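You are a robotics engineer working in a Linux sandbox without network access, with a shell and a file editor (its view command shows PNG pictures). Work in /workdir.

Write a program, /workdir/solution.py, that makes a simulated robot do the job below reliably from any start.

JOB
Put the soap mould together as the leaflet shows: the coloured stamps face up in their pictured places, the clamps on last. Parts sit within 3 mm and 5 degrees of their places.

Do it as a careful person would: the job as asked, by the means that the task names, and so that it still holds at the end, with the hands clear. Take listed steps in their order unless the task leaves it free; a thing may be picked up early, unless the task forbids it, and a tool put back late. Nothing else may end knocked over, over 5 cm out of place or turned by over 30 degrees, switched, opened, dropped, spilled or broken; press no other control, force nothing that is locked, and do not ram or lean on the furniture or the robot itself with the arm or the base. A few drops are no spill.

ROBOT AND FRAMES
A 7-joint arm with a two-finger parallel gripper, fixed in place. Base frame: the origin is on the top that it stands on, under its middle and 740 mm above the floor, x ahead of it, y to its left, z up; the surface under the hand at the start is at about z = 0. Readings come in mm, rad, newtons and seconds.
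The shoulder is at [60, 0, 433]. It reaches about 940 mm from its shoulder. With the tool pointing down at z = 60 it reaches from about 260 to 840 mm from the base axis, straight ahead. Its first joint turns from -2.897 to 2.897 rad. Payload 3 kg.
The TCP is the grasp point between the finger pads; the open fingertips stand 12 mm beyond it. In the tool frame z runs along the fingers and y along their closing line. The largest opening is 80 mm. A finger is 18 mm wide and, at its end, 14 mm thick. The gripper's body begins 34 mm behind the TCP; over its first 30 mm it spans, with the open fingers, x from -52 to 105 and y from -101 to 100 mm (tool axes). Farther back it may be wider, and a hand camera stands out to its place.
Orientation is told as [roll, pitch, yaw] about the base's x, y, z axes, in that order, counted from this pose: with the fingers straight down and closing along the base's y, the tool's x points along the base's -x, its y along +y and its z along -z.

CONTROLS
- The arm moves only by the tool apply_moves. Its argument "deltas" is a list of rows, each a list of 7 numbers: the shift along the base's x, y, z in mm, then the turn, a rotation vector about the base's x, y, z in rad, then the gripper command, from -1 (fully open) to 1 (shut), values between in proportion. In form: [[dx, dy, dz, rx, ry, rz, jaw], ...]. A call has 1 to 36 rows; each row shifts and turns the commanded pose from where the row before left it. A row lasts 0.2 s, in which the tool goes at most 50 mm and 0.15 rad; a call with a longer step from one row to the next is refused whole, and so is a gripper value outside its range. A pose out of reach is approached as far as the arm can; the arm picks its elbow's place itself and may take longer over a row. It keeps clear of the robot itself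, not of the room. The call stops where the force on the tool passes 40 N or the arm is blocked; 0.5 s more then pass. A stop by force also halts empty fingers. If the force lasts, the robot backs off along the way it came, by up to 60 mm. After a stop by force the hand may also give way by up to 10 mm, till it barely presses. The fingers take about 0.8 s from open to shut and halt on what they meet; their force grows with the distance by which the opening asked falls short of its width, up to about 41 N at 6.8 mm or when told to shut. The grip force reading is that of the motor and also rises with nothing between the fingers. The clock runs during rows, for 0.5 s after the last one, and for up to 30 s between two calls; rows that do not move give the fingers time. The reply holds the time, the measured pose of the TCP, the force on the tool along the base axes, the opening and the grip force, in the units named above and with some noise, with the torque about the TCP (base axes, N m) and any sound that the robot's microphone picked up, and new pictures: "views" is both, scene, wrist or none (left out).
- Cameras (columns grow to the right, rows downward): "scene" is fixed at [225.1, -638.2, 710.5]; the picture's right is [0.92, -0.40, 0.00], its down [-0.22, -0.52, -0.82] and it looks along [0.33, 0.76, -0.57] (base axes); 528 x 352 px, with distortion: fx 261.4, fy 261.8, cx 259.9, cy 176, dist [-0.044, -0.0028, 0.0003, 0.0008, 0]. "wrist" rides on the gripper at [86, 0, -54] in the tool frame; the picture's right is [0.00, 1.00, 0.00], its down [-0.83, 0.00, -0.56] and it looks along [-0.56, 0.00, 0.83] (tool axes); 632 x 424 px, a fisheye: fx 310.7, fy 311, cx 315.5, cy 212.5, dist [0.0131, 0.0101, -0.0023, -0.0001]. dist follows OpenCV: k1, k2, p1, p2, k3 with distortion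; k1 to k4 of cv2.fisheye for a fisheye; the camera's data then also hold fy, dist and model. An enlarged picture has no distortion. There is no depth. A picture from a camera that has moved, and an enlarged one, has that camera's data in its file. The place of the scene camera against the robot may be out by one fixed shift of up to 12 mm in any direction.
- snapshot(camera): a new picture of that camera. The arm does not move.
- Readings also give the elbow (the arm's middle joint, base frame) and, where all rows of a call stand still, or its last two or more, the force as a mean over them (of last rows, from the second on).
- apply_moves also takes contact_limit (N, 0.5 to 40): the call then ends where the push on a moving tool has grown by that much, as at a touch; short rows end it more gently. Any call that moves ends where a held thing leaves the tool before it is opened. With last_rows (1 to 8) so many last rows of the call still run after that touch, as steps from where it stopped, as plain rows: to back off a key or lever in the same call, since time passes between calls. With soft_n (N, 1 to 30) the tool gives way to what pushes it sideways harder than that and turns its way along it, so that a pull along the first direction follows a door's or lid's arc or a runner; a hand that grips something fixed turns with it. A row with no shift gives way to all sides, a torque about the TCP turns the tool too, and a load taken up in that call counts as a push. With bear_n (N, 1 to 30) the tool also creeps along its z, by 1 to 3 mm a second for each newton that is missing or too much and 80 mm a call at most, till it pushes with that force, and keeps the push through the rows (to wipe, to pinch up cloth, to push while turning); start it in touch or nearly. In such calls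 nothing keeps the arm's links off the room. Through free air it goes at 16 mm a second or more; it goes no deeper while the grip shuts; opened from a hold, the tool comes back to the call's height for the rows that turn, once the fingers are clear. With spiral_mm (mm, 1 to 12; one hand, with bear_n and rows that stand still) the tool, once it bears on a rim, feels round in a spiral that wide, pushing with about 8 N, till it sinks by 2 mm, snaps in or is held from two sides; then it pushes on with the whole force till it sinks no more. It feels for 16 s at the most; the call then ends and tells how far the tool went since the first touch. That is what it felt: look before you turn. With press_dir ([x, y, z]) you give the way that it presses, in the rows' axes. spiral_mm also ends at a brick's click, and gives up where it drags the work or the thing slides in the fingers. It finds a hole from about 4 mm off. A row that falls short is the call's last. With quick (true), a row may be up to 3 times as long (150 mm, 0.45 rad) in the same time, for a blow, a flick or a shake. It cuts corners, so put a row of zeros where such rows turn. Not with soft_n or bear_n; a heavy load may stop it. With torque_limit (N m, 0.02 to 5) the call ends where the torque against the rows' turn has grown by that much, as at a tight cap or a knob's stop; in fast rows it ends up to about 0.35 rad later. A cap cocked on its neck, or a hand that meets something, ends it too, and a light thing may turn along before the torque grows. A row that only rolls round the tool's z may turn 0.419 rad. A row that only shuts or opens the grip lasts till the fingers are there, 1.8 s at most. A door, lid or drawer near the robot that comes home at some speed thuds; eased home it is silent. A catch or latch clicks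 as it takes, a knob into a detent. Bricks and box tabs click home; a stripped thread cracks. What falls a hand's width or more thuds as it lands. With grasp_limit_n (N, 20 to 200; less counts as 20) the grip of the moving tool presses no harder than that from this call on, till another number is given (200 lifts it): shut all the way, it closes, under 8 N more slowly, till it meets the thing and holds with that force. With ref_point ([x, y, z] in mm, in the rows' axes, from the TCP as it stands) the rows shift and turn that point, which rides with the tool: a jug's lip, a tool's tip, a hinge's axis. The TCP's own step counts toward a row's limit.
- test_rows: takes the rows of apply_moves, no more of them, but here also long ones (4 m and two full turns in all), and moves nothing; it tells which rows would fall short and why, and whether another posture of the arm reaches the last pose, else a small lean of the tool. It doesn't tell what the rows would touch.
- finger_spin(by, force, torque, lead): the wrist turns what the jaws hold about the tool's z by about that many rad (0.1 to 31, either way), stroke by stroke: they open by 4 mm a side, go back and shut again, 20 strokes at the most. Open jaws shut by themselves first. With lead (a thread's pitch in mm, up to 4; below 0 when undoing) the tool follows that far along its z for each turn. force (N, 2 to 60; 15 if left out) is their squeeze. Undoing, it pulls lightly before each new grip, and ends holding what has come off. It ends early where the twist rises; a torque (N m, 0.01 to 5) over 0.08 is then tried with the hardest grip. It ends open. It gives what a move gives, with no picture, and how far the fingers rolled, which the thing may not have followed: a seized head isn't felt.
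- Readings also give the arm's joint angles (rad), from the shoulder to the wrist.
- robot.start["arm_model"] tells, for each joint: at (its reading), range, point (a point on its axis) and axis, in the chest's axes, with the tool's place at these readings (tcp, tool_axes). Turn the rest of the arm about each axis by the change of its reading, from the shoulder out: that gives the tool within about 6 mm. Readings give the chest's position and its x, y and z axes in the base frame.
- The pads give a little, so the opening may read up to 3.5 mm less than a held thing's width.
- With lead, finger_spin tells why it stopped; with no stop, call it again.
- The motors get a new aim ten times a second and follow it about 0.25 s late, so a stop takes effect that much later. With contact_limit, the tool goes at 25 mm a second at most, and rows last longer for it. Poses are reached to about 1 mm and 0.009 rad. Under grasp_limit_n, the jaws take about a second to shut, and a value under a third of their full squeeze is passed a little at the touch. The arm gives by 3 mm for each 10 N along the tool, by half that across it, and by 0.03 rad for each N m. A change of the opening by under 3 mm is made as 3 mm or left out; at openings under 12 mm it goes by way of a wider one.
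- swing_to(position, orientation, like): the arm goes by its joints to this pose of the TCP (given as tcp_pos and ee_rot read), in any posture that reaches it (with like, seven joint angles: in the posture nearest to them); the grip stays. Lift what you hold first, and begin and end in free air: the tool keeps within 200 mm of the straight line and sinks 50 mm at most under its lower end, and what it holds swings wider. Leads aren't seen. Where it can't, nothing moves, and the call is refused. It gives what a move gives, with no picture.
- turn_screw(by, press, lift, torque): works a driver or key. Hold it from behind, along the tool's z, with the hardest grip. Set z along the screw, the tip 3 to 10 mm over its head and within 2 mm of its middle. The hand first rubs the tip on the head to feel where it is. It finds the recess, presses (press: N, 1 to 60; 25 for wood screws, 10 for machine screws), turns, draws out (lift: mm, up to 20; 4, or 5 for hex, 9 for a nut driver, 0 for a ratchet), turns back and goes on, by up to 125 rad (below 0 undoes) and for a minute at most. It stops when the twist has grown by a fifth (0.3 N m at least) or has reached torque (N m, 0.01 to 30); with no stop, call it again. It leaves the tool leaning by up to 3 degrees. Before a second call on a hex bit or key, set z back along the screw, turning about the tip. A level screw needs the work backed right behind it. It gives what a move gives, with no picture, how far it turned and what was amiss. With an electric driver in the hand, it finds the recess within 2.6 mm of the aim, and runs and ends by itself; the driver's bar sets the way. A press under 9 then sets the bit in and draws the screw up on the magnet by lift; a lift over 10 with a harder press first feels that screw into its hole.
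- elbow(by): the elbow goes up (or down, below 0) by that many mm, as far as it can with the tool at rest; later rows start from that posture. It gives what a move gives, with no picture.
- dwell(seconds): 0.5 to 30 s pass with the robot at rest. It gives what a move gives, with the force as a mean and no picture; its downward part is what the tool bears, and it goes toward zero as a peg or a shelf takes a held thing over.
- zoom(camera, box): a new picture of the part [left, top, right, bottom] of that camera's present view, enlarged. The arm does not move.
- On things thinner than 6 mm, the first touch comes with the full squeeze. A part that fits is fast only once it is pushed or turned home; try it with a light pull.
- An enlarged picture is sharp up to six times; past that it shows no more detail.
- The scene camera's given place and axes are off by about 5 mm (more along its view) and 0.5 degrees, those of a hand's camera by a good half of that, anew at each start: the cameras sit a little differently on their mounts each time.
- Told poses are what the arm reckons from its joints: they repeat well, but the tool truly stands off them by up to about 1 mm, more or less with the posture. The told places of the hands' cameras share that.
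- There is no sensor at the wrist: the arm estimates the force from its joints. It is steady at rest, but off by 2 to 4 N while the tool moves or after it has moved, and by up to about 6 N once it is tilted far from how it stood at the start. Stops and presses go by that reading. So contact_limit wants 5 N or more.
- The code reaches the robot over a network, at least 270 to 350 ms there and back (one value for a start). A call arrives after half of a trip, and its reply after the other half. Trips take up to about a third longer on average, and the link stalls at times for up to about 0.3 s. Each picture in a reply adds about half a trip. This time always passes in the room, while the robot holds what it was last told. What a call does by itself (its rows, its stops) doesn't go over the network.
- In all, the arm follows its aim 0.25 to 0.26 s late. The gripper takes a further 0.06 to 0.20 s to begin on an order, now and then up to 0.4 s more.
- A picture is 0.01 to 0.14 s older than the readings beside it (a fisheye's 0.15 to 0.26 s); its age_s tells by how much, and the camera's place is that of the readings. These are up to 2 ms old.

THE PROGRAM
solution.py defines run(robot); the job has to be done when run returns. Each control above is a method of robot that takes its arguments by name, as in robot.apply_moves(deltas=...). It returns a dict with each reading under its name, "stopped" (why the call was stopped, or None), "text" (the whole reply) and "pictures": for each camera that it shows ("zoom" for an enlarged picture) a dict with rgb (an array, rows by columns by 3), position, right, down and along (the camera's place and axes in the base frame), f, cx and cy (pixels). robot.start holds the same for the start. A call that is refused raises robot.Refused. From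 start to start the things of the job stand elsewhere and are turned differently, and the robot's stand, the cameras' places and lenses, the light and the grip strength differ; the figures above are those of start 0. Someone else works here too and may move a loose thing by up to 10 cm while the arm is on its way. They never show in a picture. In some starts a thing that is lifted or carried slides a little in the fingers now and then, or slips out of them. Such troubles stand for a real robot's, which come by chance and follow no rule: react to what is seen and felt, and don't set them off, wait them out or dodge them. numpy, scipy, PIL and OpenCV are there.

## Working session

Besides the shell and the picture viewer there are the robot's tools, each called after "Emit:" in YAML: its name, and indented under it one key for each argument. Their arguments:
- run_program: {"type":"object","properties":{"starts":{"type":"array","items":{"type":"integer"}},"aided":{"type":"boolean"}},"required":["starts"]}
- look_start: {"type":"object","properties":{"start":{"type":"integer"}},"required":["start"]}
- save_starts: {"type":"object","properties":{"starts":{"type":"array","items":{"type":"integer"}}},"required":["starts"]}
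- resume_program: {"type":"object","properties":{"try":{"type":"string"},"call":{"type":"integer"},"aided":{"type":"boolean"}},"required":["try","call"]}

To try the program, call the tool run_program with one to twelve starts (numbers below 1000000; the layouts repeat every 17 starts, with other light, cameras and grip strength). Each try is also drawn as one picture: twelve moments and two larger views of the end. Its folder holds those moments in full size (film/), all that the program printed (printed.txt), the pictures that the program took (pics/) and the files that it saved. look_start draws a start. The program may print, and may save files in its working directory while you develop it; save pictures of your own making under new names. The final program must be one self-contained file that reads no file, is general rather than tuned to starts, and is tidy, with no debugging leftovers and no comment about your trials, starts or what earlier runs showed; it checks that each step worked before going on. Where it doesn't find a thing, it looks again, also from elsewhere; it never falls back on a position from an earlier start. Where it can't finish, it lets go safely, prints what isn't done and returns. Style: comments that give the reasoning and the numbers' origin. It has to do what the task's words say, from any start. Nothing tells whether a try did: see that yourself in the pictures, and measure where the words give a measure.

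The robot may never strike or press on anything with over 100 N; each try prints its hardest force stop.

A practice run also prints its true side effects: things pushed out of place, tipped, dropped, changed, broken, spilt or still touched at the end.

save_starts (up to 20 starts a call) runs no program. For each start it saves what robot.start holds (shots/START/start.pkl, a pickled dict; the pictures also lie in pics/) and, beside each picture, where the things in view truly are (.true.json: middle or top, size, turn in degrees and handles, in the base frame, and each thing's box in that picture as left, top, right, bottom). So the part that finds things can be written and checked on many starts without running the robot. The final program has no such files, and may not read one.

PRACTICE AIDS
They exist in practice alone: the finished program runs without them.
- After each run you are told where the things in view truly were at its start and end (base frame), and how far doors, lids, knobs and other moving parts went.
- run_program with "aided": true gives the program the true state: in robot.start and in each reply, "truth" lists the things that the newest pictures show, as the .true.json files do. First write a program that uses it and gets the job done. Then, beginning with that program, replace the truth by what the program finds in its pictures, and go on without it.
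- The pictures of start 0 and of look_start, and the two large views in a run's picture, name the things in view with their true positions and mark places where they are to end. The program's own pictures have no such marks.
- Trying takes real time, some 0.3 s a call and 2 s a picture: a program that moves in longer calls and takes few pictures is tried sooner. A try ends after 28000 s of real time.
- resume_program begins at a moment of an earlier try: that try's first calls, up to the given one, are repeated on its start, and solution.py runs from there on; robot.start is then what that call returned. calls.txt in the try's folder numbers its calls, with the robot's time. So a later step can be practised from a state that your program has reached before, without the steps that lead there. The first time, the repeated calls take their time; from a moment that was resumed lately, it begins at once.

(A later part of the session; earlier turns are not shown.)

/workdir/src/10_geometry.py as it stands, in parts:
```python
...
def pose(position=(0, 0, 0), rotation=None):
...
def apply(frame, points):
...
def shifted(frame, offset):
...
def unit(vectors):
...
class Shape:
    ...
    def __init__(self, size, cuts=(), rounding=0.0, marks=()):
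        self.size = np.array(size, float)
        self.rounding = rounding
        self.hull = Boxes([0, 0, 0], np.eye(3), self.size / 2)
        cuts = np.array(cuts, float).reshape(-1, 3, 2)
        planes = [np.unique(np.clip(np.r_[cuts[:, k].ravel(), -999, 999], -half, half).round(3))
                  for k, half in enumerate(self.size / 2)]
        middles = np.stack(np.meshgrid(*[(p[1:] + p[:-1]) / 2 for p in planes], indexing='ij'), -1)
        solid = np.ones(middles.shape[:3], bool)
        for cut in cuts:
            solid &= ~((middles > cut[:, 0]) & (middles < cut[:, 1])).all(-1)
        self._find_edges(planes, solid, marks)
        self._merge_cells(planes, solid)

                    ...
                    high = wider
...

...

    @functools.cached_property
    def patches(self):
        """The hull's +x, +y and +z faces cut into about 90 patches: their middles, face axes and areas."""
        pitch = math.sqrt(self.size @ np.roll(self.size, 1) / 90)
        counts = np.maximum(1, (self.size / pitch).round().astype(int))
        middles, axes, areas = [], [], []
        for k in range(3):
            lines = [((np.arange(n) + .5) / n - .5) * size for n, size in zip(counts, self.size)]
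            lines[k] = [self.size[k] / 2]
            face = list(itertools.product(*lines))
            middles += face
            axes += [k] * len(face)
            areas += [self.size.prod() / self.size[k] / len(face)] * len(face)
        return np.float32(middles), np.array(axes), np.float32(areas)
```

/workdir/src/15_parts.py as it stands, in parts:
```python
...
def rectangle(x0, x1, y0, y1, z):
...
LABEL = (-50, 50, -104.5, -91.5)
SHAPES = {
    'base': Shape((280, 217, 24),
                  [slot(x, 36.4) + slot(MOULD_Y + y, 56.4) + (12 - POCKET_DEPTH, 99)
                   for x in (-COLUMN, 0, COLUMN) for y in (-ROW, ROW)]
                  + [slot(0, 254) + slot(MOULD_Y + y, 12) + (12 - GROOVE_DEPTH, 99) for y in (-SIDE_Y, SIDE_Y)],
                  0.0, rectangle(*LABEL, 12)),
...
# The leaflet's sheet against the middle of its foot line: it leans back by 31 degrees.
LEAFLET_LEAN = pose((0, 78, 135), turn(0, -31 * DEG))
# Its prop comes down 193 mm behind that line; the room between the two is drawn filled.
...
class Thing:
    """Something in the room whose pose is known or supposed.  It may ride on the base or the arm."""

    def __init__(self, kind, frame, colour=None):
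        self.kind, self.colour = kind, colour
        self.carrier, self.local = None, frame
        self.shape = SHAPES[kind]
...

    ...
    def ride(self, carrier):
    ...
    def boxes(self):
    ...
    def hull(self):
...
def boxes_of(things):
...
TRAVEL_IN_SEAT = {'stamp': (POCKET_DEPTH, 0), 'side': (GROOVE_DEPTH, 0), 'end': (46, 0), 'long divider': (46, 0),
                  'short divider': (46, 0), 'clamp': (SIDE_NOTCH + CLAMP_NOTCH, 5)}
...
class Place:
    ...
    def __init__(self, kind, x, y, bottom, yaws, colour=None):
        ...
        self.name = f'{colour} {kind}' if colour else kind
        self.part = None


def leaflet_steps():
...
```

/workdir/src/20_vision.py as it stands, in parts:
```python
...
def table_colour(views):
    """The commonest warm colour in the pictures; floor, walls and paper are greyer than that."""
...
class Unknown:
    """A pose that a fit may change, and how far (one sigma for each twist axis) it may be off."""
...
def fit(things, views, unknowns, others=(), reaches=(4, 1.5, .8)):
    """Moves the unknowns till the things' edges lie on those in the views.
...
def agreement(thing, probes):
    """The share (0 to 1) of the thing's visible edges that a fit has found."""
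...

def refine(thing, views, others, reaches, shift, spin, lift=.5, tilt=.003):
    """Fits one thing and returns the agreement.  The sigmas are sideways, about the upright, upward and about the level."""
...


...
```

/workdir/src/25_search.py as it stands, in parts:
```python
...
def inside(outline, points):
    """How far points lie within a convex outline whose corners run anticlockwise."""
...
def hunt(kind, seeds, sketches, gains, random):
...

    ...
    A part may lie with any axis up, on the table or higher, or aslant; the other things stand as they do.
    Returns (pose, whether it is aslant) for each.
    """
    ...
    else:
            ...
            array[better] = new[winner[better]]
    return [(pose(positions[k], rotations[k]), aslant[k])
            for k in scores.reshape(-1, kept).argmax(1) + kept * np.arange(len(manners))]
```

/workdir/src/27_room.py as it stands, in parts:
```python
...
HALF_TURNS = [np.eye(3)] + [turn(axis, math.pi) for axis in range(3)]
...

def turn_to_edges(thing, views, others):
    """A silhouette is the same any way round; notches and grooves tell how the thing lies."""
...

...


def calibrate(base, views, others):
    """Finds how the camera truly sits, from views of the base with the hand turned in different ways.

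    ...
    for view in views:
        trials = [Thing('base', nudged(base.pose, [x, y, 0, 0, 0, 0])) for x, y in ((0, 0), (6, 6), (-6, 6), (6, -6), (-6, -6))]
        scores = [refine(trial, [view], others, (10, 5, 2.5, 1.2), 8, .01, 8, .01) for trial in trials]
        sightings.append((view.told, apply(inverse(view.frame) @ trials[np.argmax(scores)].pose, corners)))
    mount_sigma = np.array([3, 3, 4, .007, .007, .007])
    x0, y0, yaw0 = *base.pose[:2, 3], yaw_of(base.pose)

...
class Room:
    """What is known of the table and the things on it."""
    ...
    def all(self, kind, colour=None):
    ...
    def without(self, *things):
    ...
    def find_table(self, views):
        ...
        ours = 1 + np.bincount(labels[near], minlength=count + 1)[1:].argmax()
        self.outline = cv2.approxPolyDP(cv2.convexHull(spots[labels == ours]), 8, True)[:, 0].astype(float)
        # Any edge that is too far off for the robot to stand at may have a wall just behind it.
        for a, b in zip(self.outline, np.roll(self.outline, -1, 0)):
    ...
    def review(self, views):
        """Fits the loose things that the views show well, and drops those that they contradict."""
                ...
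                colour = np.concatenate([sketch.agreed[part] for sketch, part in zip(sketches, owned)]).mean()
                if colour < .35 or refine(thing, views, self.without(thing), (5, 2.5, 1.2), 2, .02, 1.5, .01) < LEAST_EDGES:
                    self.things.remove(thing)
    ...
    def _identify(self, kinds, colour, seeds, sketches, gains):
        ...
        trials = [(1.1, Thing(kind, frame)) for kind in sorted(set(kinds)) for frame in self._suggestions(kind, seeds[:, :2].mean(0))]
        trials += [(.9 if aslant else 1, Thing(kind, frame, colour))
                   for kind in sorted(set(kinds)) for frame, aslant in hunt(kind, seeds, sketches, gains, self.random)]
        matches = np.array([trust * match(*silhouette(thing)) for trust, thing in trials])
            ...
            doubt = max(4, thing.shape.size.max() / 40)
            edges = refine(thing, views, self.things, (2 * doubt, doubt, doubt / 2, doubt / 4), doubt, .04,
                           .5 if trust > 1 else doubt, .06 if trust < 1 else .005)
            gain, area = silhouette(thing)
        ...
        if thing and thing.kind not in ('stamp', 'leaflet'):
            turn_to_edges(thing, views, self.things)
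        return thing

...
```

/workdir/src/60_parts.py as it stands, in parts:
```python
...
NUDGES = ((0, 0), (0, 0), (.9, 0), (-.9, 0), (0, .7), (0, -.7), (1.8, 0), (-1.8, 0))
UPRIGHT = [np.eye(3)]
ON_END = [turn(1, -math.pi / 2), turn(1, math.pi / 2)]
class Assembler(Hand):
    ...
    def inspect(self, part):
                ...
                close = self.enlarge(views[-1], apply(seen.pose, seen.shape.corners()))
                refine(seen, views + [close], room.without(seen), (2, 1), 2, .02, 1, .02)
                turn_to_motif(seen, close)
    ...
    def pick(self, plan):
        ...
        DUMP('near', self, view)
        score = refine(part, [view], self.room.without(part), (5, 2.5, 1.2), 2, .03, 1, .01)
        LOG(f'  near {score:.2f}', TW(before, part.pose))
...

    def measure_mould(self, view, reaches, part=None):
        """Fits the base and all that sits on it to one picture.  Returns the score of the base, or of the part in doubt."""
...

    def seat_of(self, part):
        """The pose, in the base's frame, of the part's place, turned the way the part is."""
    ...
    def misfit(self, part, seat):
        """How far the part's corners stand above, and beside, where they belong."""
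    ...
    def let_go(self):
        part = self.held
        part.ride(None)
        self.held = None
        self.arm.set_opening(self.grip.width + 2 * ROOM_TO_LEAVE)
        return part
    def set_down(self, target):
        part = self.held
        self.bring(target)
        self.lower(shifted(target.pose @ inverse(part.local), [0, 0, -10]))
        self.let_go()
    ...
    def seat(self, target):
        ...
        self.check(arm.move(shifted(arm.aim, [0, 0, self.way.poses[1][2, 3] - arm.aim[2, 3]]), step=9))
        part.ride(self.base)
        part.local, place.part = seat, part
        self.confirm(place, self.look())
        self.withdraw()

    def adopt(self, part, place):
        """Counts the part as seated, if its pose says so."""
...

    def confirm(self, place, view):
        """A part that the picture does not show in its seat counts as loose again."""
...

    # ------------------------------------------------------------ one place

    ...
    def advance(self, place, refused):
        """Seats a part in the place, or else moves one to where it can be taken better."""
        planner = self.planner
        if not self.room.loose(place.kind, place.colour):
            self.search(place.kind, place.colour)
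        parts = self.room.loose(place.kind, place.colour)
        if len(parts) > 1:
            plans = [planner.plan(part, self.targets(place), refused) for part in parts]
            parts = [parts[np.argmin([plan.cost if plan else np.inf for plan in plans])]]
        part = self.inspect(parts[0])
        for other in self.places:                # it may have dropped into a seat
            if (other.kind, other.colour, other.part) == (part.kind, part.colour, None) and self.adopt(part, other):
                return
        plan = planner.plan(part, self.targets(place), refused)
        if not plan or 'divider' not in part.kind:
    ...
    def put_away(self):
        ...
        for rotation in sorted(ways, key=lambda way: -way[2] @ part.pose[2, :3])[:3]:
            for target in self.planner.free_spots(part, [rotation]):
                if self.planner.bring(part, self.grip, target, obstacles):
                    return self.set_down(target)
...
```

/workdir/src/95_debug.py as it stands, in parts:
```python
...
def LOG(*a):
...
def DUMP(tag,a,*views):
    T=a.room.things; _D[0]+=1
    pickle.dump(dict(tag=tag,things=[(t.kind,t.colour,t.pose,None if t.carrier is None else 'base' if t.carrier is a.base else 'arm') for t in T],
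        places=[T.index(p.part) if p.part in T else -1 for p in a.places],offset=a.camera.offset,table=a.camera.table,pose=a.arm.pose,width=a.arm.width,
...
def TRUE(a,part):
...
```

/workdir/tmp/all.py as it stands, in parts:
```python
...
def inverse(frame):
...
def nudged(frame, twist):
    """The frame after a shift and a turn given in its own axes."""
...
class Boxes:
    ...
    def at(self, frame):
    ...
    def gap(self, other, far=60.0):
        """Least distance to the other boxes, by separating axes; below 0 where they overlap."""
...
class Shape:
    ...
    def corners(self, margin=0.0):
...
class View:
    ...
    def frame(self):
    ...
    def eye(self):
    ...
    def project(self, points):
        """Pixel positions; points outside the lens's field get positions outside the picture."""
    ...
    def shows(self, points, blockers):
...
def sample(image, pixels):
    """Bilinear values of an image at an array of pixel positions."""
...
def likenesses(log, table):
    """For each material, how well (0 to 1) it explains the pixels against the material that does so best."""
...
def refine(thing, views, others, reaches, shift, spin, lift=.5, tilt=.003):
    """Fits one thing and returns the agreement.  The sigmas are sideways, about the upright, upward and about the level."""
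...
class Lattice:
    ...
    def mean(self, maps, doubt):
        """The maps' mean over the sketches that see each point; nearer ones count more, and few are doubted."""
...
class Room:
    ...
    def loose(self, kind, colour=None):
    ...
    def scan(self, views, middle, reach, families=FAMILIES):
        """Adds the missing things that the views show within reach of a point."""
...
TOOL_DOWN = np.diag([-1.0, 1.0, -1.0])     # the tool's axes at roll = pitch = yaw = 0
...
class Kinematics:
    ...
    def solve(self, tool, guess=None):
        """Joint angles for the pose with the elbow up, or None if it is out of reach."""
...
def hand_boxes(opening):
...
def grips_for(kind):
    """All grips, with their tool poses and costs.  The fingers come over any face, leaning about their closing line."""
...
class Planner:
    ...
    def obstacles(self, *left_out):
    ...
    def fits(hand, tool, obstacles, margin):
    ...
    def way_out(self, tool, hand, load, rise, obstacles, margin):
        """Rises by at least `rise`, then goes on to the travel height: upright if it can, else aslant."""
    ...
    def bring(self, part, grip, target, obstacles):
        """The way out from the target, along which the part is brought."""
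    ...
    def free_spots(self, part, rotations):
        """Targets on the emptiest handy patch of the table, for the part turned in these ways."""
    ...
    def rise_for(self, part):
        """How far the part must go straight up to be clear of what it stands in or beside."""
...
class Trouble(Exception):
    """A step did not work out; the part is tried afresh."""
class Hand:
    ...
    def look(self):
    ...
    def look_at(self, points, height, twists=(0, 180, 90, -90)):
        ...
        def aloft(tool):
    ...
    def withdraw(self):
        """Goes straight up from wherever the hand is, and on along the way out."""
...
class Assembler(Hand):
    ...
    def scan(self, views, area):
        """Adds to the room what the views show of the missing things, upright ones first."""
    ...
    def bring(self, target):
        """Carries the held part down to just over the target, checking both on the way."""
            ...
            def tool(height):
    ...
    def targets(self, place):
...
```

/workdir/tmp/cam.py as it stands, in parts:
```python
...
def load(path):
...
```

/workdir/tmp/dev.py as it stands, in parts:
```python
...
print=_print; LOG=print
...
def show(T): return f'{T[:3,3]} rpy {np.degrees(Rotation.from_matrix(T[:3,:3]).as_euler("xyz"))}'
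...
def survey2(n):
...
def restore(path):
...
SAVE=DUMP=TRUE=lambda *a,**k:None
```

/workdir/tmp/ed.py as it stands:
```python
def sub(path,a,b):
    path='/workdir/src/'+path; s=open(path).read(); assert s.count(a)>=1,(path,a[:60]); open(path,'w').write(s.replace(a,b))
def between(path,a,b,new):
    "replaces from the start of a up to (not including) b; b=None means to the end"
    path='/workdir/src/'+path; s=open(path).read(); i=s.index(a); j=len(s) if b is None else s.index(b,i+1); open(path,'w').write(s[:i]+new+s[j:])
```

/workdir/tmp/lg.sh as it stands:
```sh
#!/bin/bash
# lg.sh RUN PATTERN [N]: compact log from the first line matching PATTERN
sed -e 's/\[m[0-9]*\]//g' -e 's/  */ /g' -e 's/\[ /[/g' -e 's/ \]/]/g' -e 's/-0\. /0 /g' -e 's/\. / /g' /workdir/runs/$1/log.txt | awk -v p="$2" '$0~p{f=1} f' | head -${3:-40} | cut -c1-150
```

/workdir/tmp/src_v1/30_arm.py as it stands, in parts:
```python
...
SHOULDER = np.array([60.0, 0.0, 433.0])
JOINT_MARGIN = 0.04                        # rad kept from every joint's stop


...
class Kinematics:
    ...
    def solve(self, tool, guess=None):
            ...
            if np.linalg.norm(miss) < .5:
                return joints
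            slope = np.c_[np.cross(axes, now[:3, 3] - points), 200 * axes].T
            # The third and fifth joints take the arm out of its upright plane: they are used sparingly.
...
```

```bash
cd /workdir && tmp/lg.sh 021_start70 "d73" 400 | grep -v "held\|true-est\|hover" | head -40 | cut -c1-110; K=1.2 RAW=1 python3 tmp/sd.py 021_start70 57 58 64 65
```

```text
 peck (0, 0.7) short 46.6 above 47.1 beside 0.8 [-0.3 -0.1 -46.4 -0.1 0.5 -0.4] stop [-0.3 1.3 1.3]
 peck (0, -0.7) short 46.7 above 47.0 beside 1.3 [-0.6 -0.6 -46.5 0 0.4 0.3] stop [-0.4 3.1 0.4]
 peck (1.8, 0) short 46.7 above 47.0 beside 2.0 [1.7 0.5 -46.5 0 0.4 -0.2] stop [-0.8 1.1 -0.2]
 peck (-1.8, 0) short 46.5 above 47.1 beside 1.8 [-1.7 -0.1 -46.7 0.2 0.3 0.2] stop [0.3 1.9 0.6]
!! end: the end does not go in
[d81] inspect 0.73 [389 330.3 23.4] up [0 0 -1.] [0.7 -1.5 -0.3 0.1 -0.1 -0.]
 plan 1.2 seat [-1 0 -16.4] lean 10 bite 20
[d82] near 0.70 [0 -0.3 0.5 0 0.2 -0.1]
 width 12.2
 base 0.79 [-0.5 0.8 0.2 0 -0.1 0.1]
 peck (0, 0) short 47.0 above 46.9 beside 0.2 [0.1 0 -46.8 -0.1 -0.1 -0.] stop [1.2 0.9 -0.4]
 peck (0, 0) short 46.9 above 47.0 beside 0.2 [0.1 0.1 -46.8 -0.3 -0.1 -0.] stop [-0.3 0.5 0.9]
 peck (0.9, 0) short 46.5 above 47.1 beside 0.5 [0.2 -0.3 -46.8 -0.2 -0.2 0.1] stop [-0.1 1.6 -0.9]
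 peck (-0.9, 0) short 46.7 above 47.0 beside 0.8 [-0.7 0.3 -46.8 0.1 -0.1 0.1] stop [-0.6 0.9 3.6]
 peck (0, 0.7) short 46.9 above 47.0 beside 1.2 [-0.3 0.9 -46.8 -0.1 -0.1 -0.2] stop [-1.3 1.5 2.1]
 peck (0, -0.7) short 46.5 above 47.0 beside 0.7 [0 -0.6 -46.8 -0.2 -0.2 -0.] stop [-0.2 2 -0.2]
 peck (1.8, 0) short 46.8 above 47.0 beside 1.7 [1.3 0.8 -46.8 0.2 -0.2 -0.1] stop [-1.4 0.7 1.6]
 peck (-1.8, 0) short 46.2 above 46.9 beside 2.2 [-1.9 -0.8 -46.8 -0.2 -0.1 -0.2] stop [0.6 1.8 0.9]
!! end: the end does not go in
[d101] inspect 0.69 [389.6 328.1 22.3] up [0 0 1.] [-0.3 0.7 0.8 0.2 -179.9 0.1]
 plan 1.3 seat [-1 0 16.4] lean 10 bite 20
[d102] near 0.64 [-0.3 0.9 1.2 0 -0.4 0.1]
 width 11.8
 base 0.83 [0.9 -1.3 -0.3 0.1 0.1 -0.]
 peck (0, 0) short 46.6 above 46.8 beside 1.2 [0 -0.9 46.6 0.2 0.1 0.1] stop [0 1.2 0.1]
 peck (0, 0) short 46.6 above 46.7 beside 0.6 [-0.2 -0.3 46.6 0.1 0.1 -0.2] stop [-0.9 1.3 -0.2]
 peck (0.9, 0) short 46.6 above 46.8 beside 1.0 [0.9 -0.2 46.6 0.1 0.1 -0.] stop [0.1 3 -0.8]
 peck (-0.9, 0) short 46.7 above 46.9 beside 0.7 [-0.6 0 46.6 -0.5 0.1 -0.] stop [-1.8 1.5 0.7]
 peck (0, 0.7) short 46.5 above 46.8 beside 1.1 [0.1 1 46.6 0 0.2 -0.1] stop [0.1 1.8 0.1]
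 peck (0, -0.7) short 46.4 above 46.8 beside 1.4 [-0.1 -0.8 46.6 0.3 0.2 0.3] stop [0.7 1.2 -0.2]
 peck (1.8, 0) short 46.4 above 47.0 beside 1.9 [1.7 0 46.6 -0.3 0.2 -0.2] stop [0.4 2.6 -1.]
 peck (-1.8, 0) short 46.3 above 46.8 beside 1.8 [-1.6 -0.6 46.5 0.2 0.2 0.] stop [-0.5 3 0.5]
!! end: the end does not go in
[d121] inspect 0.78 [389.6 328.5 23.3] up [0 0 -1.] [-0.9 -0.7 0.1 -0.4 -179.7 0.6]
 plan 1.9 seat [-20 0 -15.] lean 0 bite 20
[d122] near 0.78 [1.3 -0.8 0.3 0.2 -0.3 -0.1]
 width 12.2
 base 0.74 [-0.8 1 -0.3 0 -0.1 0.]
 peck (0, 0) short 46.6 above 46.9 beside 0.4 [0 -0.3 -46.2 -0.1 -0.5 -0.] stop [-1.8 1.7 -0.1]
 peck (0, 0) short 46.5 above 47.4 beside 0.7 [0.2 0.3 -45.9 0 -1.1 0.1] stop [0 0.1 0.3]
```

View /workdir/tmp/a.png

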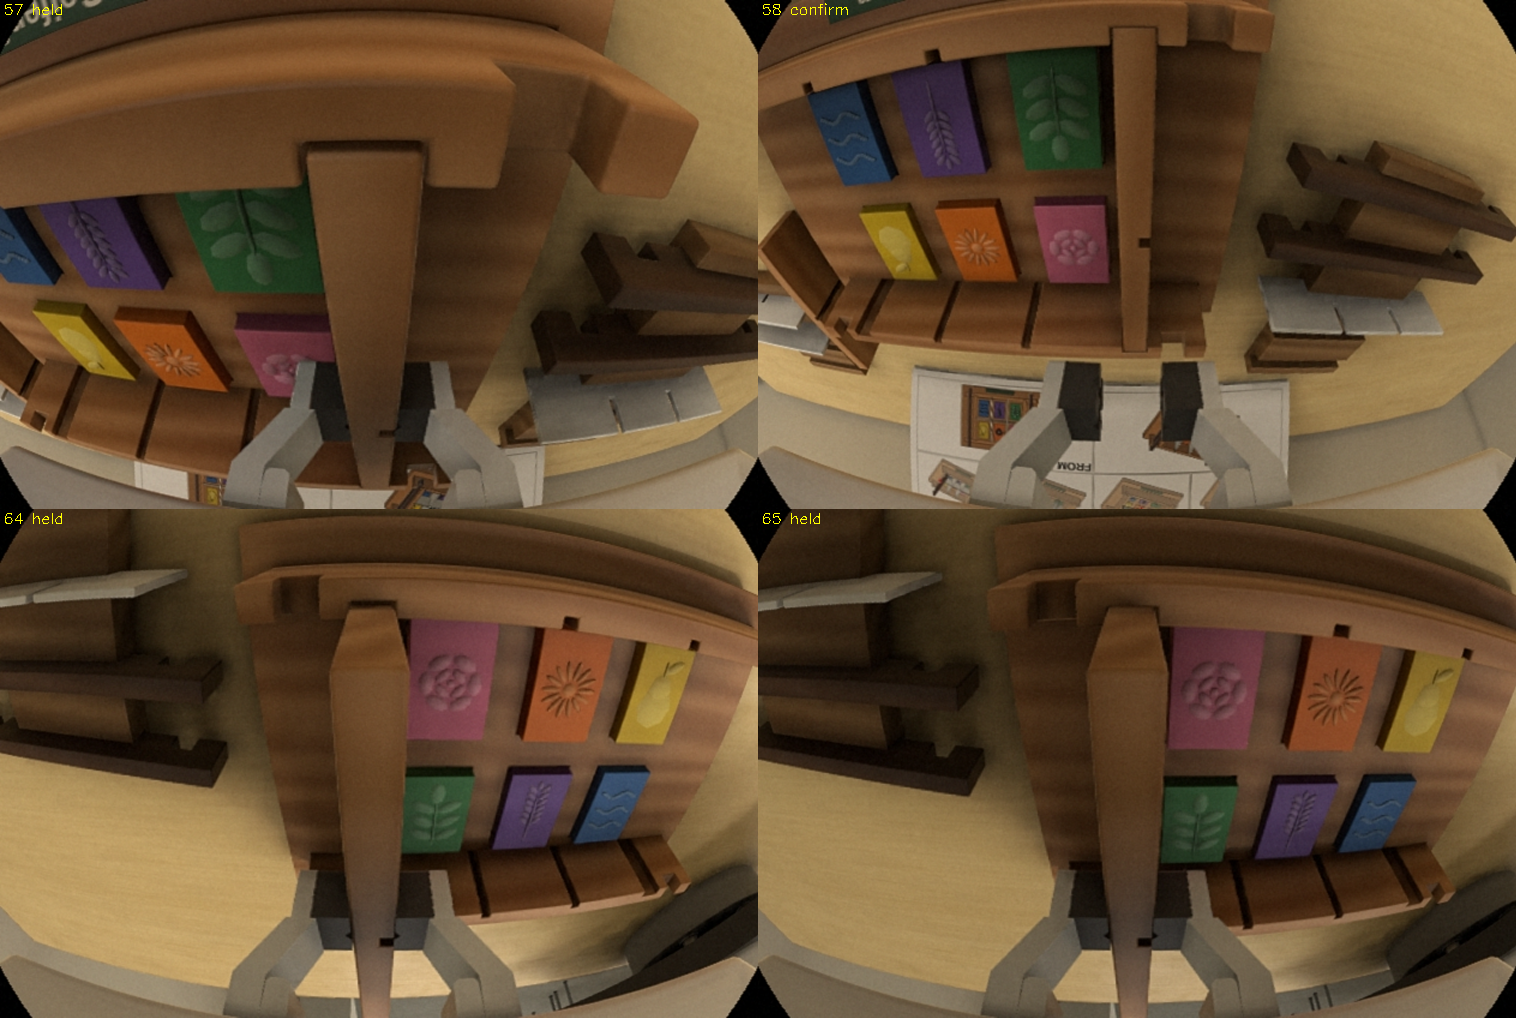

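```bash
cd /workdir
python3 - <<'EOF'
exec(open('/workdir/tmp/ed.py').read())
sub('10_geometry.py',"""        cuts = np.array(cuts, float).reshape(-1, 3, 2)
""","""        self.cuts = cuts = np.array(cuts, float).reshape(-1, 3, 2)
""")
sub('10_geometry.py',"""    @functools.cached_property
    def patches""","""    @functools.cached_property
    def openings(self):
        \"\"\"Where the cuts open in the hull's long faces: each point with a solid one on either side, and the face's normal.\"\"\"
        half, triples, normals = self.size / 2, [], []
        for cut, k, side in itertools.product(self.cuts.clip(-half[:, None], half[:, None]), (1, 2), (0, 1)):
            if abs(cut[k, side]) == half[k]:
                count = 1 if np.ptp(cut[3 - k]) < 8 else 2
                for part in (np.arange(count) + 1) / (count + 1):
                    triple = np.zeros((3, 3))
                    triple[:, 0] = cut[0].mean(), cut[0, 0] - 3.5, cut[0, 1] + 3.5
                    triple[:, k], triple[:, 3 - k] = cut[k, side], cut[3 - k] @ [part, 1 - part]
                    triples.append(triple)
                    normals.append(np.eye(3)[k] * (2 * side - 1))
        return np.array(triples), np.array(normals)

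    @functools.cached_property
    def patches""")
between('27_room.py','def turn_to_edges','def calibrate','''def turn_to_cuts(thing, views, others):
    """A silhouette is the same any way round; its notches and grooves, or its label, tell how a thing lies."""
    blockers = boxes_of(others)

    def label(frame, view):
        points = apply(frame, [(x, (LABEL[2] + LABEL[3]) / 2, 12) for x in range(LABEL[0], LABEL[1], 4)])
        return -likenesses(sample(view.log, view.project(points)), view.camera.table)['wood'].mean()

    def cuts(frame, view):
        triples, normals = thing.shape.openings
        triples, normals = apply(frame, triples), normals @ frame[:3, :3].T
        to_eye = view.eye - triples[:, 0]
        seen = view.shows((triples + normals[:, None]).reshape(-1, 3), blockers).reshape(-1, 3).all(1)
        weight = seen * np.maximum((unit(to_eye) * normals).sum(1) - .15, 0) * view.lens['f'] / np.linalg.norm(to_eye, axis=1)
        # An opening differs from the face on both of its sides; wood figure does so by under 0.15.
        values = sample(view.log, view.project(triples))
        contrast = np.linalg.norm(values[:, 1:] - values[:, :1], axis=2).min(1)
        return weight @ (np.minimum(contrast, .6) - .15)

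    frames = [thing.pose @ pose(rotation=half) for half in (HALF_TURNS if thing.kind in TRAVEL_IN_SEAT else HALF_TURNS[::3])]
    scores = [sum((label if thing.kind == 'base' else cuts)(frame, view) for view in views) for frame in frames]
    thing.pose = frames[np.argmax(scores)]
    return np.array(scores)


''')
sub('27_room.py',"""            turn_to_edges(thing, views, self.things)
""","""            turn_to_cuts(thing, views, self.things)
            refine(thing, views, self.things, (2, 1), 1, .01, 1, .01)
""")
EOF
cat > tmp/t5.py <<'EOF'
exec(open('/workdir/tmp/dev.py').read())
for run in sys.argv[1:]:
  for d in range(40,130):
    f=f'runs/{run}/d{d}.pkl'
    if not os.path.exists(f): break
    if pickle.load(open(f,'rb'))['tag']!='near': continue
    a,vn=restore(f); _,vs=restore(f'runs/{run}/d{d-1}')
    t=min([t for t in a.room.things if t.kind in TRAVEL_IN_SEAT and t.carrier is None],key=lambda t:np.linalg.norm(t.pose[:3,3]-a.arm.pose[:3,3]))
    if t.kind=='stamp': continue
    P=t.pose; s1=turn_to_cuts(t,vs,a.room.without(t)); t.pose=P; s2=turn_to_cuts(t,vn,a.room.without(t))
    print(run,d,t.kind,s1.round(1),s2.round(1))
EOF
python3 tmp/t5.py 021_start70 021_start74 021_start77
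cat > tmp/t6.py <<'EOF'
exec(open('/workdir/tmp/dev.py').read())
for d in (10,11,12):
    a,_=restore(f'runs/021_start68/d{d}'); print(a.arm.joints,show(a.arm.pose@pose(rotation=TOOL_DOWN)))
    T=a.arm.pose; q=a.arm.joints
    for z in (0,-40,-80,-120,-160):
        q=a.arm.model.solve(shifted(T,[0,0,z]),q); print('   ',z,q)
        if q is None: break
print(a.arm.model.range.T)
EOF
python3 tmp/t6.py
```

```text
021_start70 42 side [ 4.7 -0.9  2.8  1. ] [ 1.9 -0.4  1.5 -0. ]
021_start70 48 side [ 4.8 -1.1  2.7  1. ] [ 1.8 -0.4  1.5 -0.1]
021_start70 54 end [-0.4  0.8 -0.4  0.8] [-0.2  0.5 -0.2  0.5]
021_start70 62 end [ 1.2 -0.3  1.2 -0.3] [ 0.6 -0.2  0.6 -0.2]
021_start70 82 end [ 1.2 -0.3  1.2 -0.3] [ 0.5 -0.2  0.5 -0.2]
021_start70 102 end [ 1.2 -0.3  1.2 -0.3] [ 0.5 -0.1  0.5 -0.1]
021_start70 122 end [ 1.  -0.3  1.  -0.3] [ 0.5 -0.1  0.5 -0.1]
021_start74 54 side [ 4.7 -0.9  3.   0.8] [ 1.6 -0.3  1.3 -0.1]
021_start74 60 side [ 5.8 -1.1  3.7  0.9] [ 1.9 -0.5  1.5 -0.1]
021_start74 70 end [ 1.2 -0.3  1.2 -0.3] [ 0.5 -0.1  0.5 -0.1]
021_start74 76 end [-0.3  0.6 -0.3  0.6] [-0.1  0.6 -0.1  0.6]
021_start74 79 end [ 0.9 -0.4  0.9 -0.4] [ 0.5 -0.1  0.5 -0.1]
021_start77 48 side [ 5.4 -1.2  3.   1.2] [ 1.6 -0.4  1.4 -0.2]
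[ 1.95  0.45 -0.25  2.23 -0.47  0.56  2.04] [ 22.5 534.1 175.1] rpy [ -0.29 -20.     5.21]
    0 [ 1.95  0.44 -0.25  2.23 -0.47  0.56  2.04]
    -40 [ 2.01  0.55 -0.31  2.21 -0.42  0.47  2.03]
    -80 [ 2.03  0.66 -0.32  2.17 -0.39  0.4   2.04]
    -120 [ 2.04  0.78 -0.33  2.12 -0.35  0.34  2.03]
    -160 [ 2.04  0.89 -0.33  2.07 -0.31  0.29  2.04]
[ 2.02  0.45 -0.32  2.24 -0.45  0.54  2.04] [ 24.2 532.2 174.9] rpy [  0.4  -20.91   5.1 ]
    0 [ 2.03  0.45 -0.32  2.24 -0.45  0.54  2.04]
    -40 [ 2.07  0.56 -0.37  2.22 -0.4   0.45  2.03]
    -80 [ 2.08  0.67 -0.37  2.19 -0.37  0.38  2.04]
    -120 [ 2.09  0.79 -0.37  2.14 -0.33  0.32  2.03]
    -160 [ 2.08  0.9  -0.36  2.08 -0.29  0.27  2.04]
[ 2.05  0.45 -0.35  2.24 -0.43  0.53  2.02] [ 23.3 532.5 174.7] rpy [  0.4  -20.91   5.61]
    0 [ 2.05  0.45 -0.35  2.24 -0.44  0.53  2.02]
    -40 [ 2.06  0.56 -0.36  2.22 -0.42  0.45  2.04]
    -80 [ 2.08  0.67 -0.37  2.19 -0.37  0.37  2.03]
    -120 [ 2.08  0.79 -0.37  2.14 -0.34  0.31  2.04]
    -160 [ 2.08  0.9  -0.36  2.08 -0.3   0.26  2.04]
[[-2.86 -1.73 -2.86  0.1  -2.86 -0.58 -3.65]
 [ 2.86  1.73  2.86  3.04  2.86  3.12  2.08]]
```

```bash
cd /workdir && tmp/lg.sh 021_start77 "^side" 400 | grep -v "held\|true-est\|hover" | head -14 | cut -c1-130; tmp/lg.sh 021_start74 "^green" 400 | grep  "!!\|near\|confirm\|peck" | cut -c1-110 | head -40; ls runs/021_start77/d*.pkl | wc -l
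```

```text
side t=471
[d47] inspect 0.61 [780 237.1 33.3] up [0 0 1.] [-0.2 -1.2 -0.4 -0.2 -0.4 -0.1]
 plan 5.8 seat [1 0 20.4] lean 10 bite 20
[d48] near 0.89 [0.8 -0.4 0.7 0 -0.1 -0.]
 width 11.9
 base 0.78 [0.7 0.1 -1.1 0 0 -0.]
 peck (0, 0) short 0.7 above 1.1 beside 0.5 [0 -0.3 0.9 -0.1 -0.1 -0.1] stop [-0.2 1.5 -0.8]
[d52] confirm side 0.80 above/beside [2.2 1.4]
side t=520
[d53] inspect 0.61 [825.2 220.2 32.8] up [0 0 1.] [-0.1 -0.1 0.2 0.2 0.1 0.1]
!! side: there is no way to take the side
[d54] inspect 0.63 [825.4 220 32.6] up [0 0 1.] [-0.1 -0.2 -0.2 0.1 0 -0.]
!! side: there is no way to take the side
[d55] inspect 0.64 [825.3 220.4 32.7] up [0 0 1.] [0.3 0.2 0.1 -0.1 -0.1 0.]
[d27] near 0.44 [-0.5 0.3 0.2 0.3 -0.4 -0.7]
!! green stamp: the green stamp is not under the hand
[d29] near 0.87 [-1.1 0.4 -0.6 -0.2 0.6 0.1]
 peck (0, 0) short -0.8 above -0.6 beside 0.2 [0.1 0.1 -0.7 0 0.3 0.2] stop [1.4 -0.4 0.7]
[d33] confirm green stamp 0.86 above/beside [-0.8 0.4]
[d35] near 0.87 [1 0.4 -0.6 0.1 0.2 -0.]
 peck (0, 0) short -0.7 above -0.3 beside 0.2 [0 -0.1 -0.4 0 0 0.2] stop [0.6 -1.3 2.3]
[d39] confirm purple stamp 0.90 above/beside [0.5 0.6]
[d41] near 0.80 [0.1 -0.3 0 -0.4 0.2 0.1]
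[d44] near 0.00 [-0.3 0 -0.1 0 0 -0.]
!! blue stamp: the blue stamp is not under the hand
[d45]!! blue stamp: the blue stamp is not where it was
[d47] near 0.86 [-1 -0.2 -0.5 -0.2 0.1 0.1]
 peck (0, 0) short -1.0 above -0.4 beside 0.6 [0.4 -0.4 -0.5 0 0.3 -0.] stop [0 0 2.8]
[d51] confirm blue stamp 0.84 above/beside [-0.2 0.4]
[d54] near 0.84 [0.4 0.1 0.5 0 0.1 -0.]
 peck (0, 0) short 1.0 above 1.3 beside 1.2 [-0.2 -0.6 0.9 -0.5 0.1 0.2] stop [1.6 -0.6 -0.1]
[d58] confirm side 0.77 above/beside [1.2 0.4]
[d60] near 0.69 [-0.1 -0.3 0.2 0 0 -0.1]
 peck (0, 0) short 3.9 above 5.6 beside 1.9 [1.5 0.3 3.9 0.2 0.8 0.1] stop [1.1 -0.5 -1.3]
 peck (0, 0) short 4.6 above 8.1 beside 1.2 [-0.5 0.1 5.4 -0.1 1.2 -0.2] stop [0.1 0.6 0.9]
 peck (0.9, 0) short 1.0 above 1.9 beside 1.2 [1.1 0 1.3 -0.1 -0.3 -0.] stop [1.8 -0.2 -0.3]
[d68] confirm side 0.75 above/beside [1 0.6]
[d70] near 0.83 [0.1 -0.7 0.1 0 -0.4 0.2]
 peck (0, 0) short 0.7 above 1.3 beside 1.2 [0.9 -0.6 -0.9 0.1 0.2 0.] stop [0.7 -0.1 -0.2]
[d74] confirm end 0.87 above/beside [2.9 1.7]
[d76] near 0.62 [-2.6 0.1 -3.4 0 0.3 -0.1]
[d79] near 0.78 [-0.5 -0.4 -0.6 0.1 -0.1 0.]
 peck (0, 0) short 0.2 above 0.8 beside 0.7 [0.5 -0.2 0.4 0.3 -0.3 -0.] stop [1.2 -1.3 0.4]
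[d83] confirm end 0.88 above/beside [2.7 3.]
!! end: the end does not sit in its place
[d84]!! end: the end is not where it was
[d85]!! end: the end is not where it was
[d86][d87][d88][d89][d90][d91][d92][d93][d94][d95][d96]!! end: the end is not where it was
[d97]!! end: the end is not where it was
[d98][d99][d100][d101][d102]!! end: the end is not where it was
[d103][d104][d105][d106][d107]!! end: the end is not where it was
!! not done: end
60
```

```bash
cd /workdir && cat > tmp/t6.py <<'EOF'
exec(open('/workdir/tmp/dev.py').read())
a,vs=restore('runs/021_start77/d53'); a.room.review(vs); a.room.scan(vs,np.array([825,220,0.]),260)
print(a.room.outline.tolist()); part=a.room.loose('side')[0]; P=a.planner
place=[p for p in a.places if p.kind=='side' and not p.part][0]
grips,tools,costs=grips_for('side'); ob=P.obstacles(part); import collections; C=collections.Counter()
for k in np.argsort(costs):
    g=grips[k]; tool=part.pose@g.tool
    if tool[2,2]>-.3 or abs(tool[2,1])>.5: continue
    hand=hand_boxes(g.width+18)
    r='ik' if P.model.solve(tool) is None else 'fit' if not P.fits(hand,tool,ob,1) else 'bring' if not P.bring(part,g,a.targets(place)[0],ob) else 'way' if not P.way_out(tool,hand,part.shape.boxes.at(inverse(g.tool)),P.rise_for(part),ob,1) else 'ok'
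    C[r]+=1
    if C[r]<3: print(r,g.tool[:3,3],tool[:3,2],hand.at(tool).gap(a.room.walls),part.boxes.gap(a.room.walls))
    if sum(C.values())>250: break
print(C)
EOF
python3 tmp/t6.py;  K=1.1 python3 tmp/sd.py 021_start74 27 44 76 83
```

```text
[[994.0, 562.0], [676.0, 874.0], [640.0, 880.0], [-320.0, -80.0], [-320.0, -104.0], [244.0, -680.0], [292.0, -716.0], [316.0, -716.0], [646.0, -374.0], [994.0, 538.0]]
ik [ 0.  0. 19.] [ 0.01 -0.   -1.  ] -44.577636305689225 51.635217579148815
ik [ 0.  0. 19.] [ 0.01 -0.   -1.  ] -44.577636305689225 51.635217579148815
fit [-1.04  0.   20.38] [ 0.07  0.16 -0.98] -44.71855699947601 51.635217579148815
fit [-1.04  0.   20.38] [ 0.07  0.16 -0.98] -44.71855699947601 51.635217579148815
Counter({'ik': 141, 'fit': 110})
```

View /workdir/tmp/a.png

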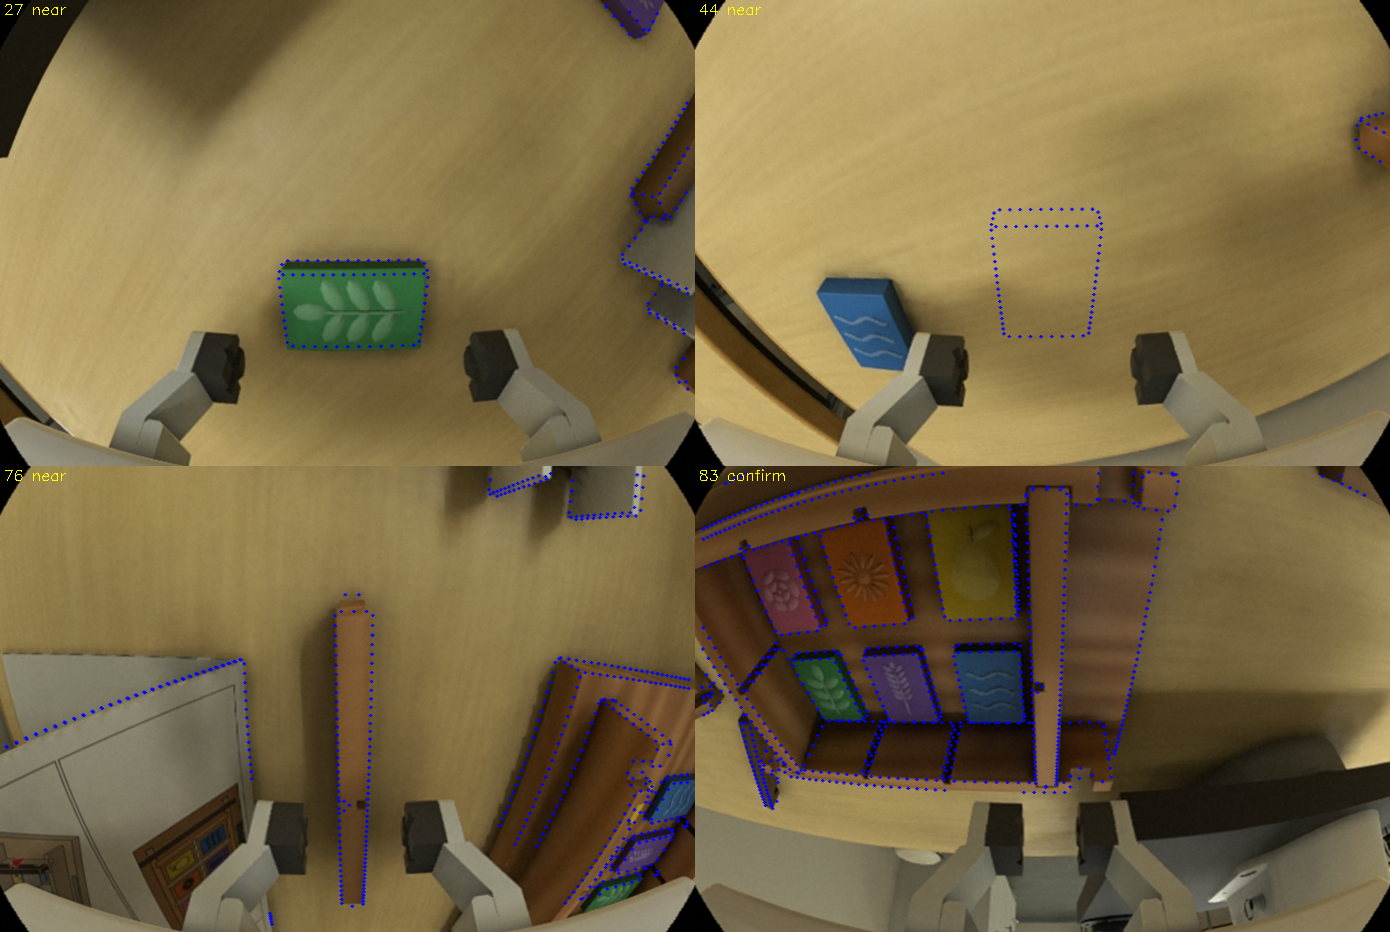

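```bash
cd /workdir && python3 - <<'EOF'
exec(open('/workdir/tmp/ed.py').read())
# table as a rectangle
sub('27_room.py',"""        self.outline = cv2.approxPolyDP(cv2.convexHull(spots[labels == ours]), 8, True)[:, 0].astype(float)
""","""        # Its far corners are out of sight, but it is a rectangle.
        self.outline = cv2.convexHull(cv2.boxPoints(cv2.minAreaRect(spots[labels == ours])))[:, 0].astype(float)
""")
# refine with a simpler signature
between('20_vision.py','def refine(','\n\n# ---','''def refine(thing, views, others, reaches):
    """Fits one thing and returns the agreement.  Unless it is free, it only slides and turns on what it stands on."""
    level, shift = (abs(thing.pose[2, :3]) < .7) * (not thing.free), reaches[0] / 2
    spin = min(shift / thing.shape.size.max() * 2, .06)
    sigma = np.r_[np.where(level | thing.free, shift, .5), np.where(level, .003, spin)]
    return agreement(thing, fit([thing], views, [Unknown(thing, 'local', sigma)], others, reaches))
''')
sub('15_parts.py',"def __init__(self, kind, frame, colour=None):\n        self.kind, self.colour = kind, colour\n        self.carrier",
 "def __init__(self, kind, frame, colour=None, free=False):\n        self.kind, self.colour = kind, colour\n        self.free = free                         # whether it is not known to stand on the table or in a slot\n        self.carrier")
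sub('25_search.py',"Returns (pose, whether it is aslant) for each.","Returns (pose, whether it is aloft, whether it is aslant) for each.")
sub('25_search.py',"[(pose(positions[k], rotations[k]), aslant[k])","[(pose(positions[k], rotations[k]), aloft[k], aslant[k])")
sub('27_room.py',"""[(.9 if aslant else 1, Thing(kind, frame, colour))
                   for kind in sorted(set(kinds)) for frame, aslant in""","""[(1 - .06 * aloft - .05 * aslant, Thing(kind, frame, colour, bool(aloft)))
                   for kind in sorted(set(kinds)) for frame, aloft, aslant in""")
sub('27_room.py',"""(2 * doubt, doubt, doubt / 2, doubt / 4), doubt, .04,
                           .5 if trust > 1 else doubt, .06 if trust < 1 else .005)""","(2 * doubt, doubt, doubt / 2, doubt / 4))")
sub('27_room.py',"(2, 1), 1, .01, 1, .01)","(2, 1))")
sub('27_room.py',"(5, 2.5, 1.2), 2, .02, 1.5, .01)","(5, 2.5, 1.2))")
sub('27_room.py',"""        trials = [Thing('base', nudged(base.pose, [x, y, 0, 0, 0, 0])) for x, y in ((0, 0), (6, 6), (-6, 6), (6, -6), (-6, -6))]
        scores = [refine(trial, [view], others, (10, 5, 2.5, 1.2), 8, .01, 8, .01) for trial in trials]
""","""        trials = [Thing('base', nudged(base.pose, [x, y, 0, 0, 0, 0])) for x, y in ((0, 0), (6, 6), (-6, 6), (6, -6), (-6, -6))]
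        scores = [agreement(trial, fit([trial], [view], [Unknown(trial, 'local', [8, 8, 8, .01, .01, .01])], others, (10, 5, 2.5, 1.2)))
                  for trial in trials]
""")
sub('60_parts.py',"(2, 1), 2, .02, 1, .02)","(2, 1))")
sub('60_parts.py',"(5, 2.5, 1.2), 2, .03, 1, .01)","(5, 2.5, 1.2))")
sub('15_parts.py',"LEAFLET_LEAN = pose((0, 78, 135)","LEAFLET_LEAN = pose((0, 78, 131)")
# joint 7 stays well off its stops
sub('30_arm.py',"JOINT_MARGIN = 0.04                        # rad kept from every joint's stop","JOINT_MARGIN = 0.04                        # rad kept from every joint's stop\nROLL_MARGIN = 0.15                         # the robot does not work round the last joint's stop as this model does")
sub('30_arm.py',"""                return joints
            slope""","""                return joints if low[6] + ROLL_MARGIN < joints[6] < high[6] - ROLL_MARGIN else None
            slope""")
# seats are checked by edges
between('60_parts.py',"    def adopt(","    # ------------------------------------------------------------ one place",'''    def confirm(self, place, view, seats):
        """Whether the picture shows a part in the place, turned as one of the seats.  If so, it counts as seated."""
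        DUMP('confirm', self, view)
        self.measure_mould(view, (4, 2, 1))
        for seat in seats:
            part = Thing(place.kind, self.base.pose @ seat, place.colour)
            # The sigmas are those of a part within its play.
            unknown = Unknown(part, 'local', [.4, .4, .4, .006, .003, .004])
            others = [thing for thing in self.room.things if thing.carrier or thing.hull.gap(part.hull, 0) > -3]
            score = agreement(part, fit([part], [view], [unknown], others, (2, 1)))
            LOG(f'  confirm {part.name} {score:.2f} above/beside', np.array(self.misfit(part, seat)))
            TRUE(self, part)
            if score > SEATED and max(self.misfit(part, seat)) < 2.5:
                part.ride(self.base)
                place.part, self.room.things = part, others + [part]
                return True
        return False

''')
between('60_parts.py',"        part.ride(self.base)\n        part.local, place.part = seat, part\n        self.confirm","    def confirm",'''        seated = self.confirm(place, self.look(), [seat])
        self.withdraw()
        if not seated:
            raise Trouble(f'the {part.name} does not sit in its place')

''')
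sub('60_parts.py','''        for other in self.places:                # it may have dropped into a seat
            if (other.kind, other.colour, other.part) == (part.kind, part.colour, None) and self.adopt(part, other):
                return
''','')
sub('60_parts.py','''        planner = self.planner
        if not self.room.loose''','''        planner = self.planner
        if place.tried:
            # The part may have dropped in after all; the search by colour would miss wood on wood.
            seat, place.tried = place.tried, None
            view = self.look_at(apply(self.base.pose @ seat[0], SHAPES[place.kind].corners(30)), 190)
            if self.confirm(place, view, seat):
                return
        if not self.room.loose''')
sub('60_parts.py',"""        self.bring(target)
        for attempt""","""        place.tried = [seat]
        self.bring(target)
        for attempt""")
sub('15_parts.py',"""        self.part = None
""","""        self.part = None
        self.tried = None                        # the seat that a part was last brought to
""")
sub('60_parts.py',"UPRIGHT =","SEATED = .55           # a seated part shows about 0.8 of its edges, an empty seat under 0.4 of them\nUPRIGHT =")
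between('60_parts.py',"    def measure_mould","    def seat_of",'''    def measure_mould(self, view, reaches):
        """Fits the base and all that sits on it to one picture, and returns the base's agreement."""
        base = self.base
        seated = [thing for thing in self.room.things if thing.carrier is base]
        unknowns = [Unknown(base, 'local', [reaches[0] / 2, reaches[0] / 2, .7, .002, .002, reaches[0] / 400])]
        for thing in seated:
            unknowns.append(Unknown(thing, 'local', [.3, .3, .15, .004, .001, .003]))
            unknowns[-1].prior = self.seat_of(thing)
        probes = fit([base] + seated, [view], unknowns, self.room.without(base, *seated), reaches)
        SAVE(view, probes)
        return agreement(base, probes)

''')
sub('60_parts.py',"""            for target in self.planner.free_spots(part, [rotation]):
""","""            for target in self.room.random.permutation(self.planner.free_spots(part, [rotation])):
""")
sub('60_parts.py',"""        part.ride(None)
        self.held = None
""","""        part.ride(None)
        self.held, part.free = None, True
""")
sub('95_debug.py',"[(t.kind,t.colour,t.pose,None","[(t.kind,t.colour,t.pose,None")
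EOF
cat > tmp/t6.py <<'EOF'
exec(open('/workdir/tmp/dev.py').read())
import glob
for src in ['021_start68','021_start70','021_start74','021_start77']+[35,37,39,41,42,44,46,47,50]:
    vs=survey2(src)[0] if isinstance(src,int) else restore(f'runs/{src}/d1')[1]
    vs[0].camera.table=table_colour(vs[:11]); R=Room(); R.find_table(vs[:11]); o=R.outline
    print(src,np.linalg.norm(o-np.roll(o,1,0),axis=1)[:2].round(),round(np.degrees(np.arctan2(*(o[1]-o[0])[::-1]))%90,1),round(inside(o,[300,0])),len(R.walls),end=' | ')
EOF
python3 tmp/t6.py; ./build.sh
```

```text
021_start68 [1398.  900.] 0.0 422 3 | 021_start70 [1411.  902.] 45.3 335 2 | 021_start74 [1398.  894.] 0.0 350 2 | 021_start77 [1404.  899.] 45.0 382 2 | 35 [1398.  906.] 0.0 302 2 | 37 [1392.  894.] 0.0 424 2 | 39 [1421.  908.] 45.0 339 3 | 41 [1420.  904.] 44.8 384 2 | 42 [1410.  899.] 45.2 333 3 | 44 [1398.  897.] 89.7 427 3 | 46 [1392.  899.] 45.0 339 2 | 47 [ 900. 1308.] 0.0 274 2 | 50 [1398.  894.] 0.0 398 2 | 
```

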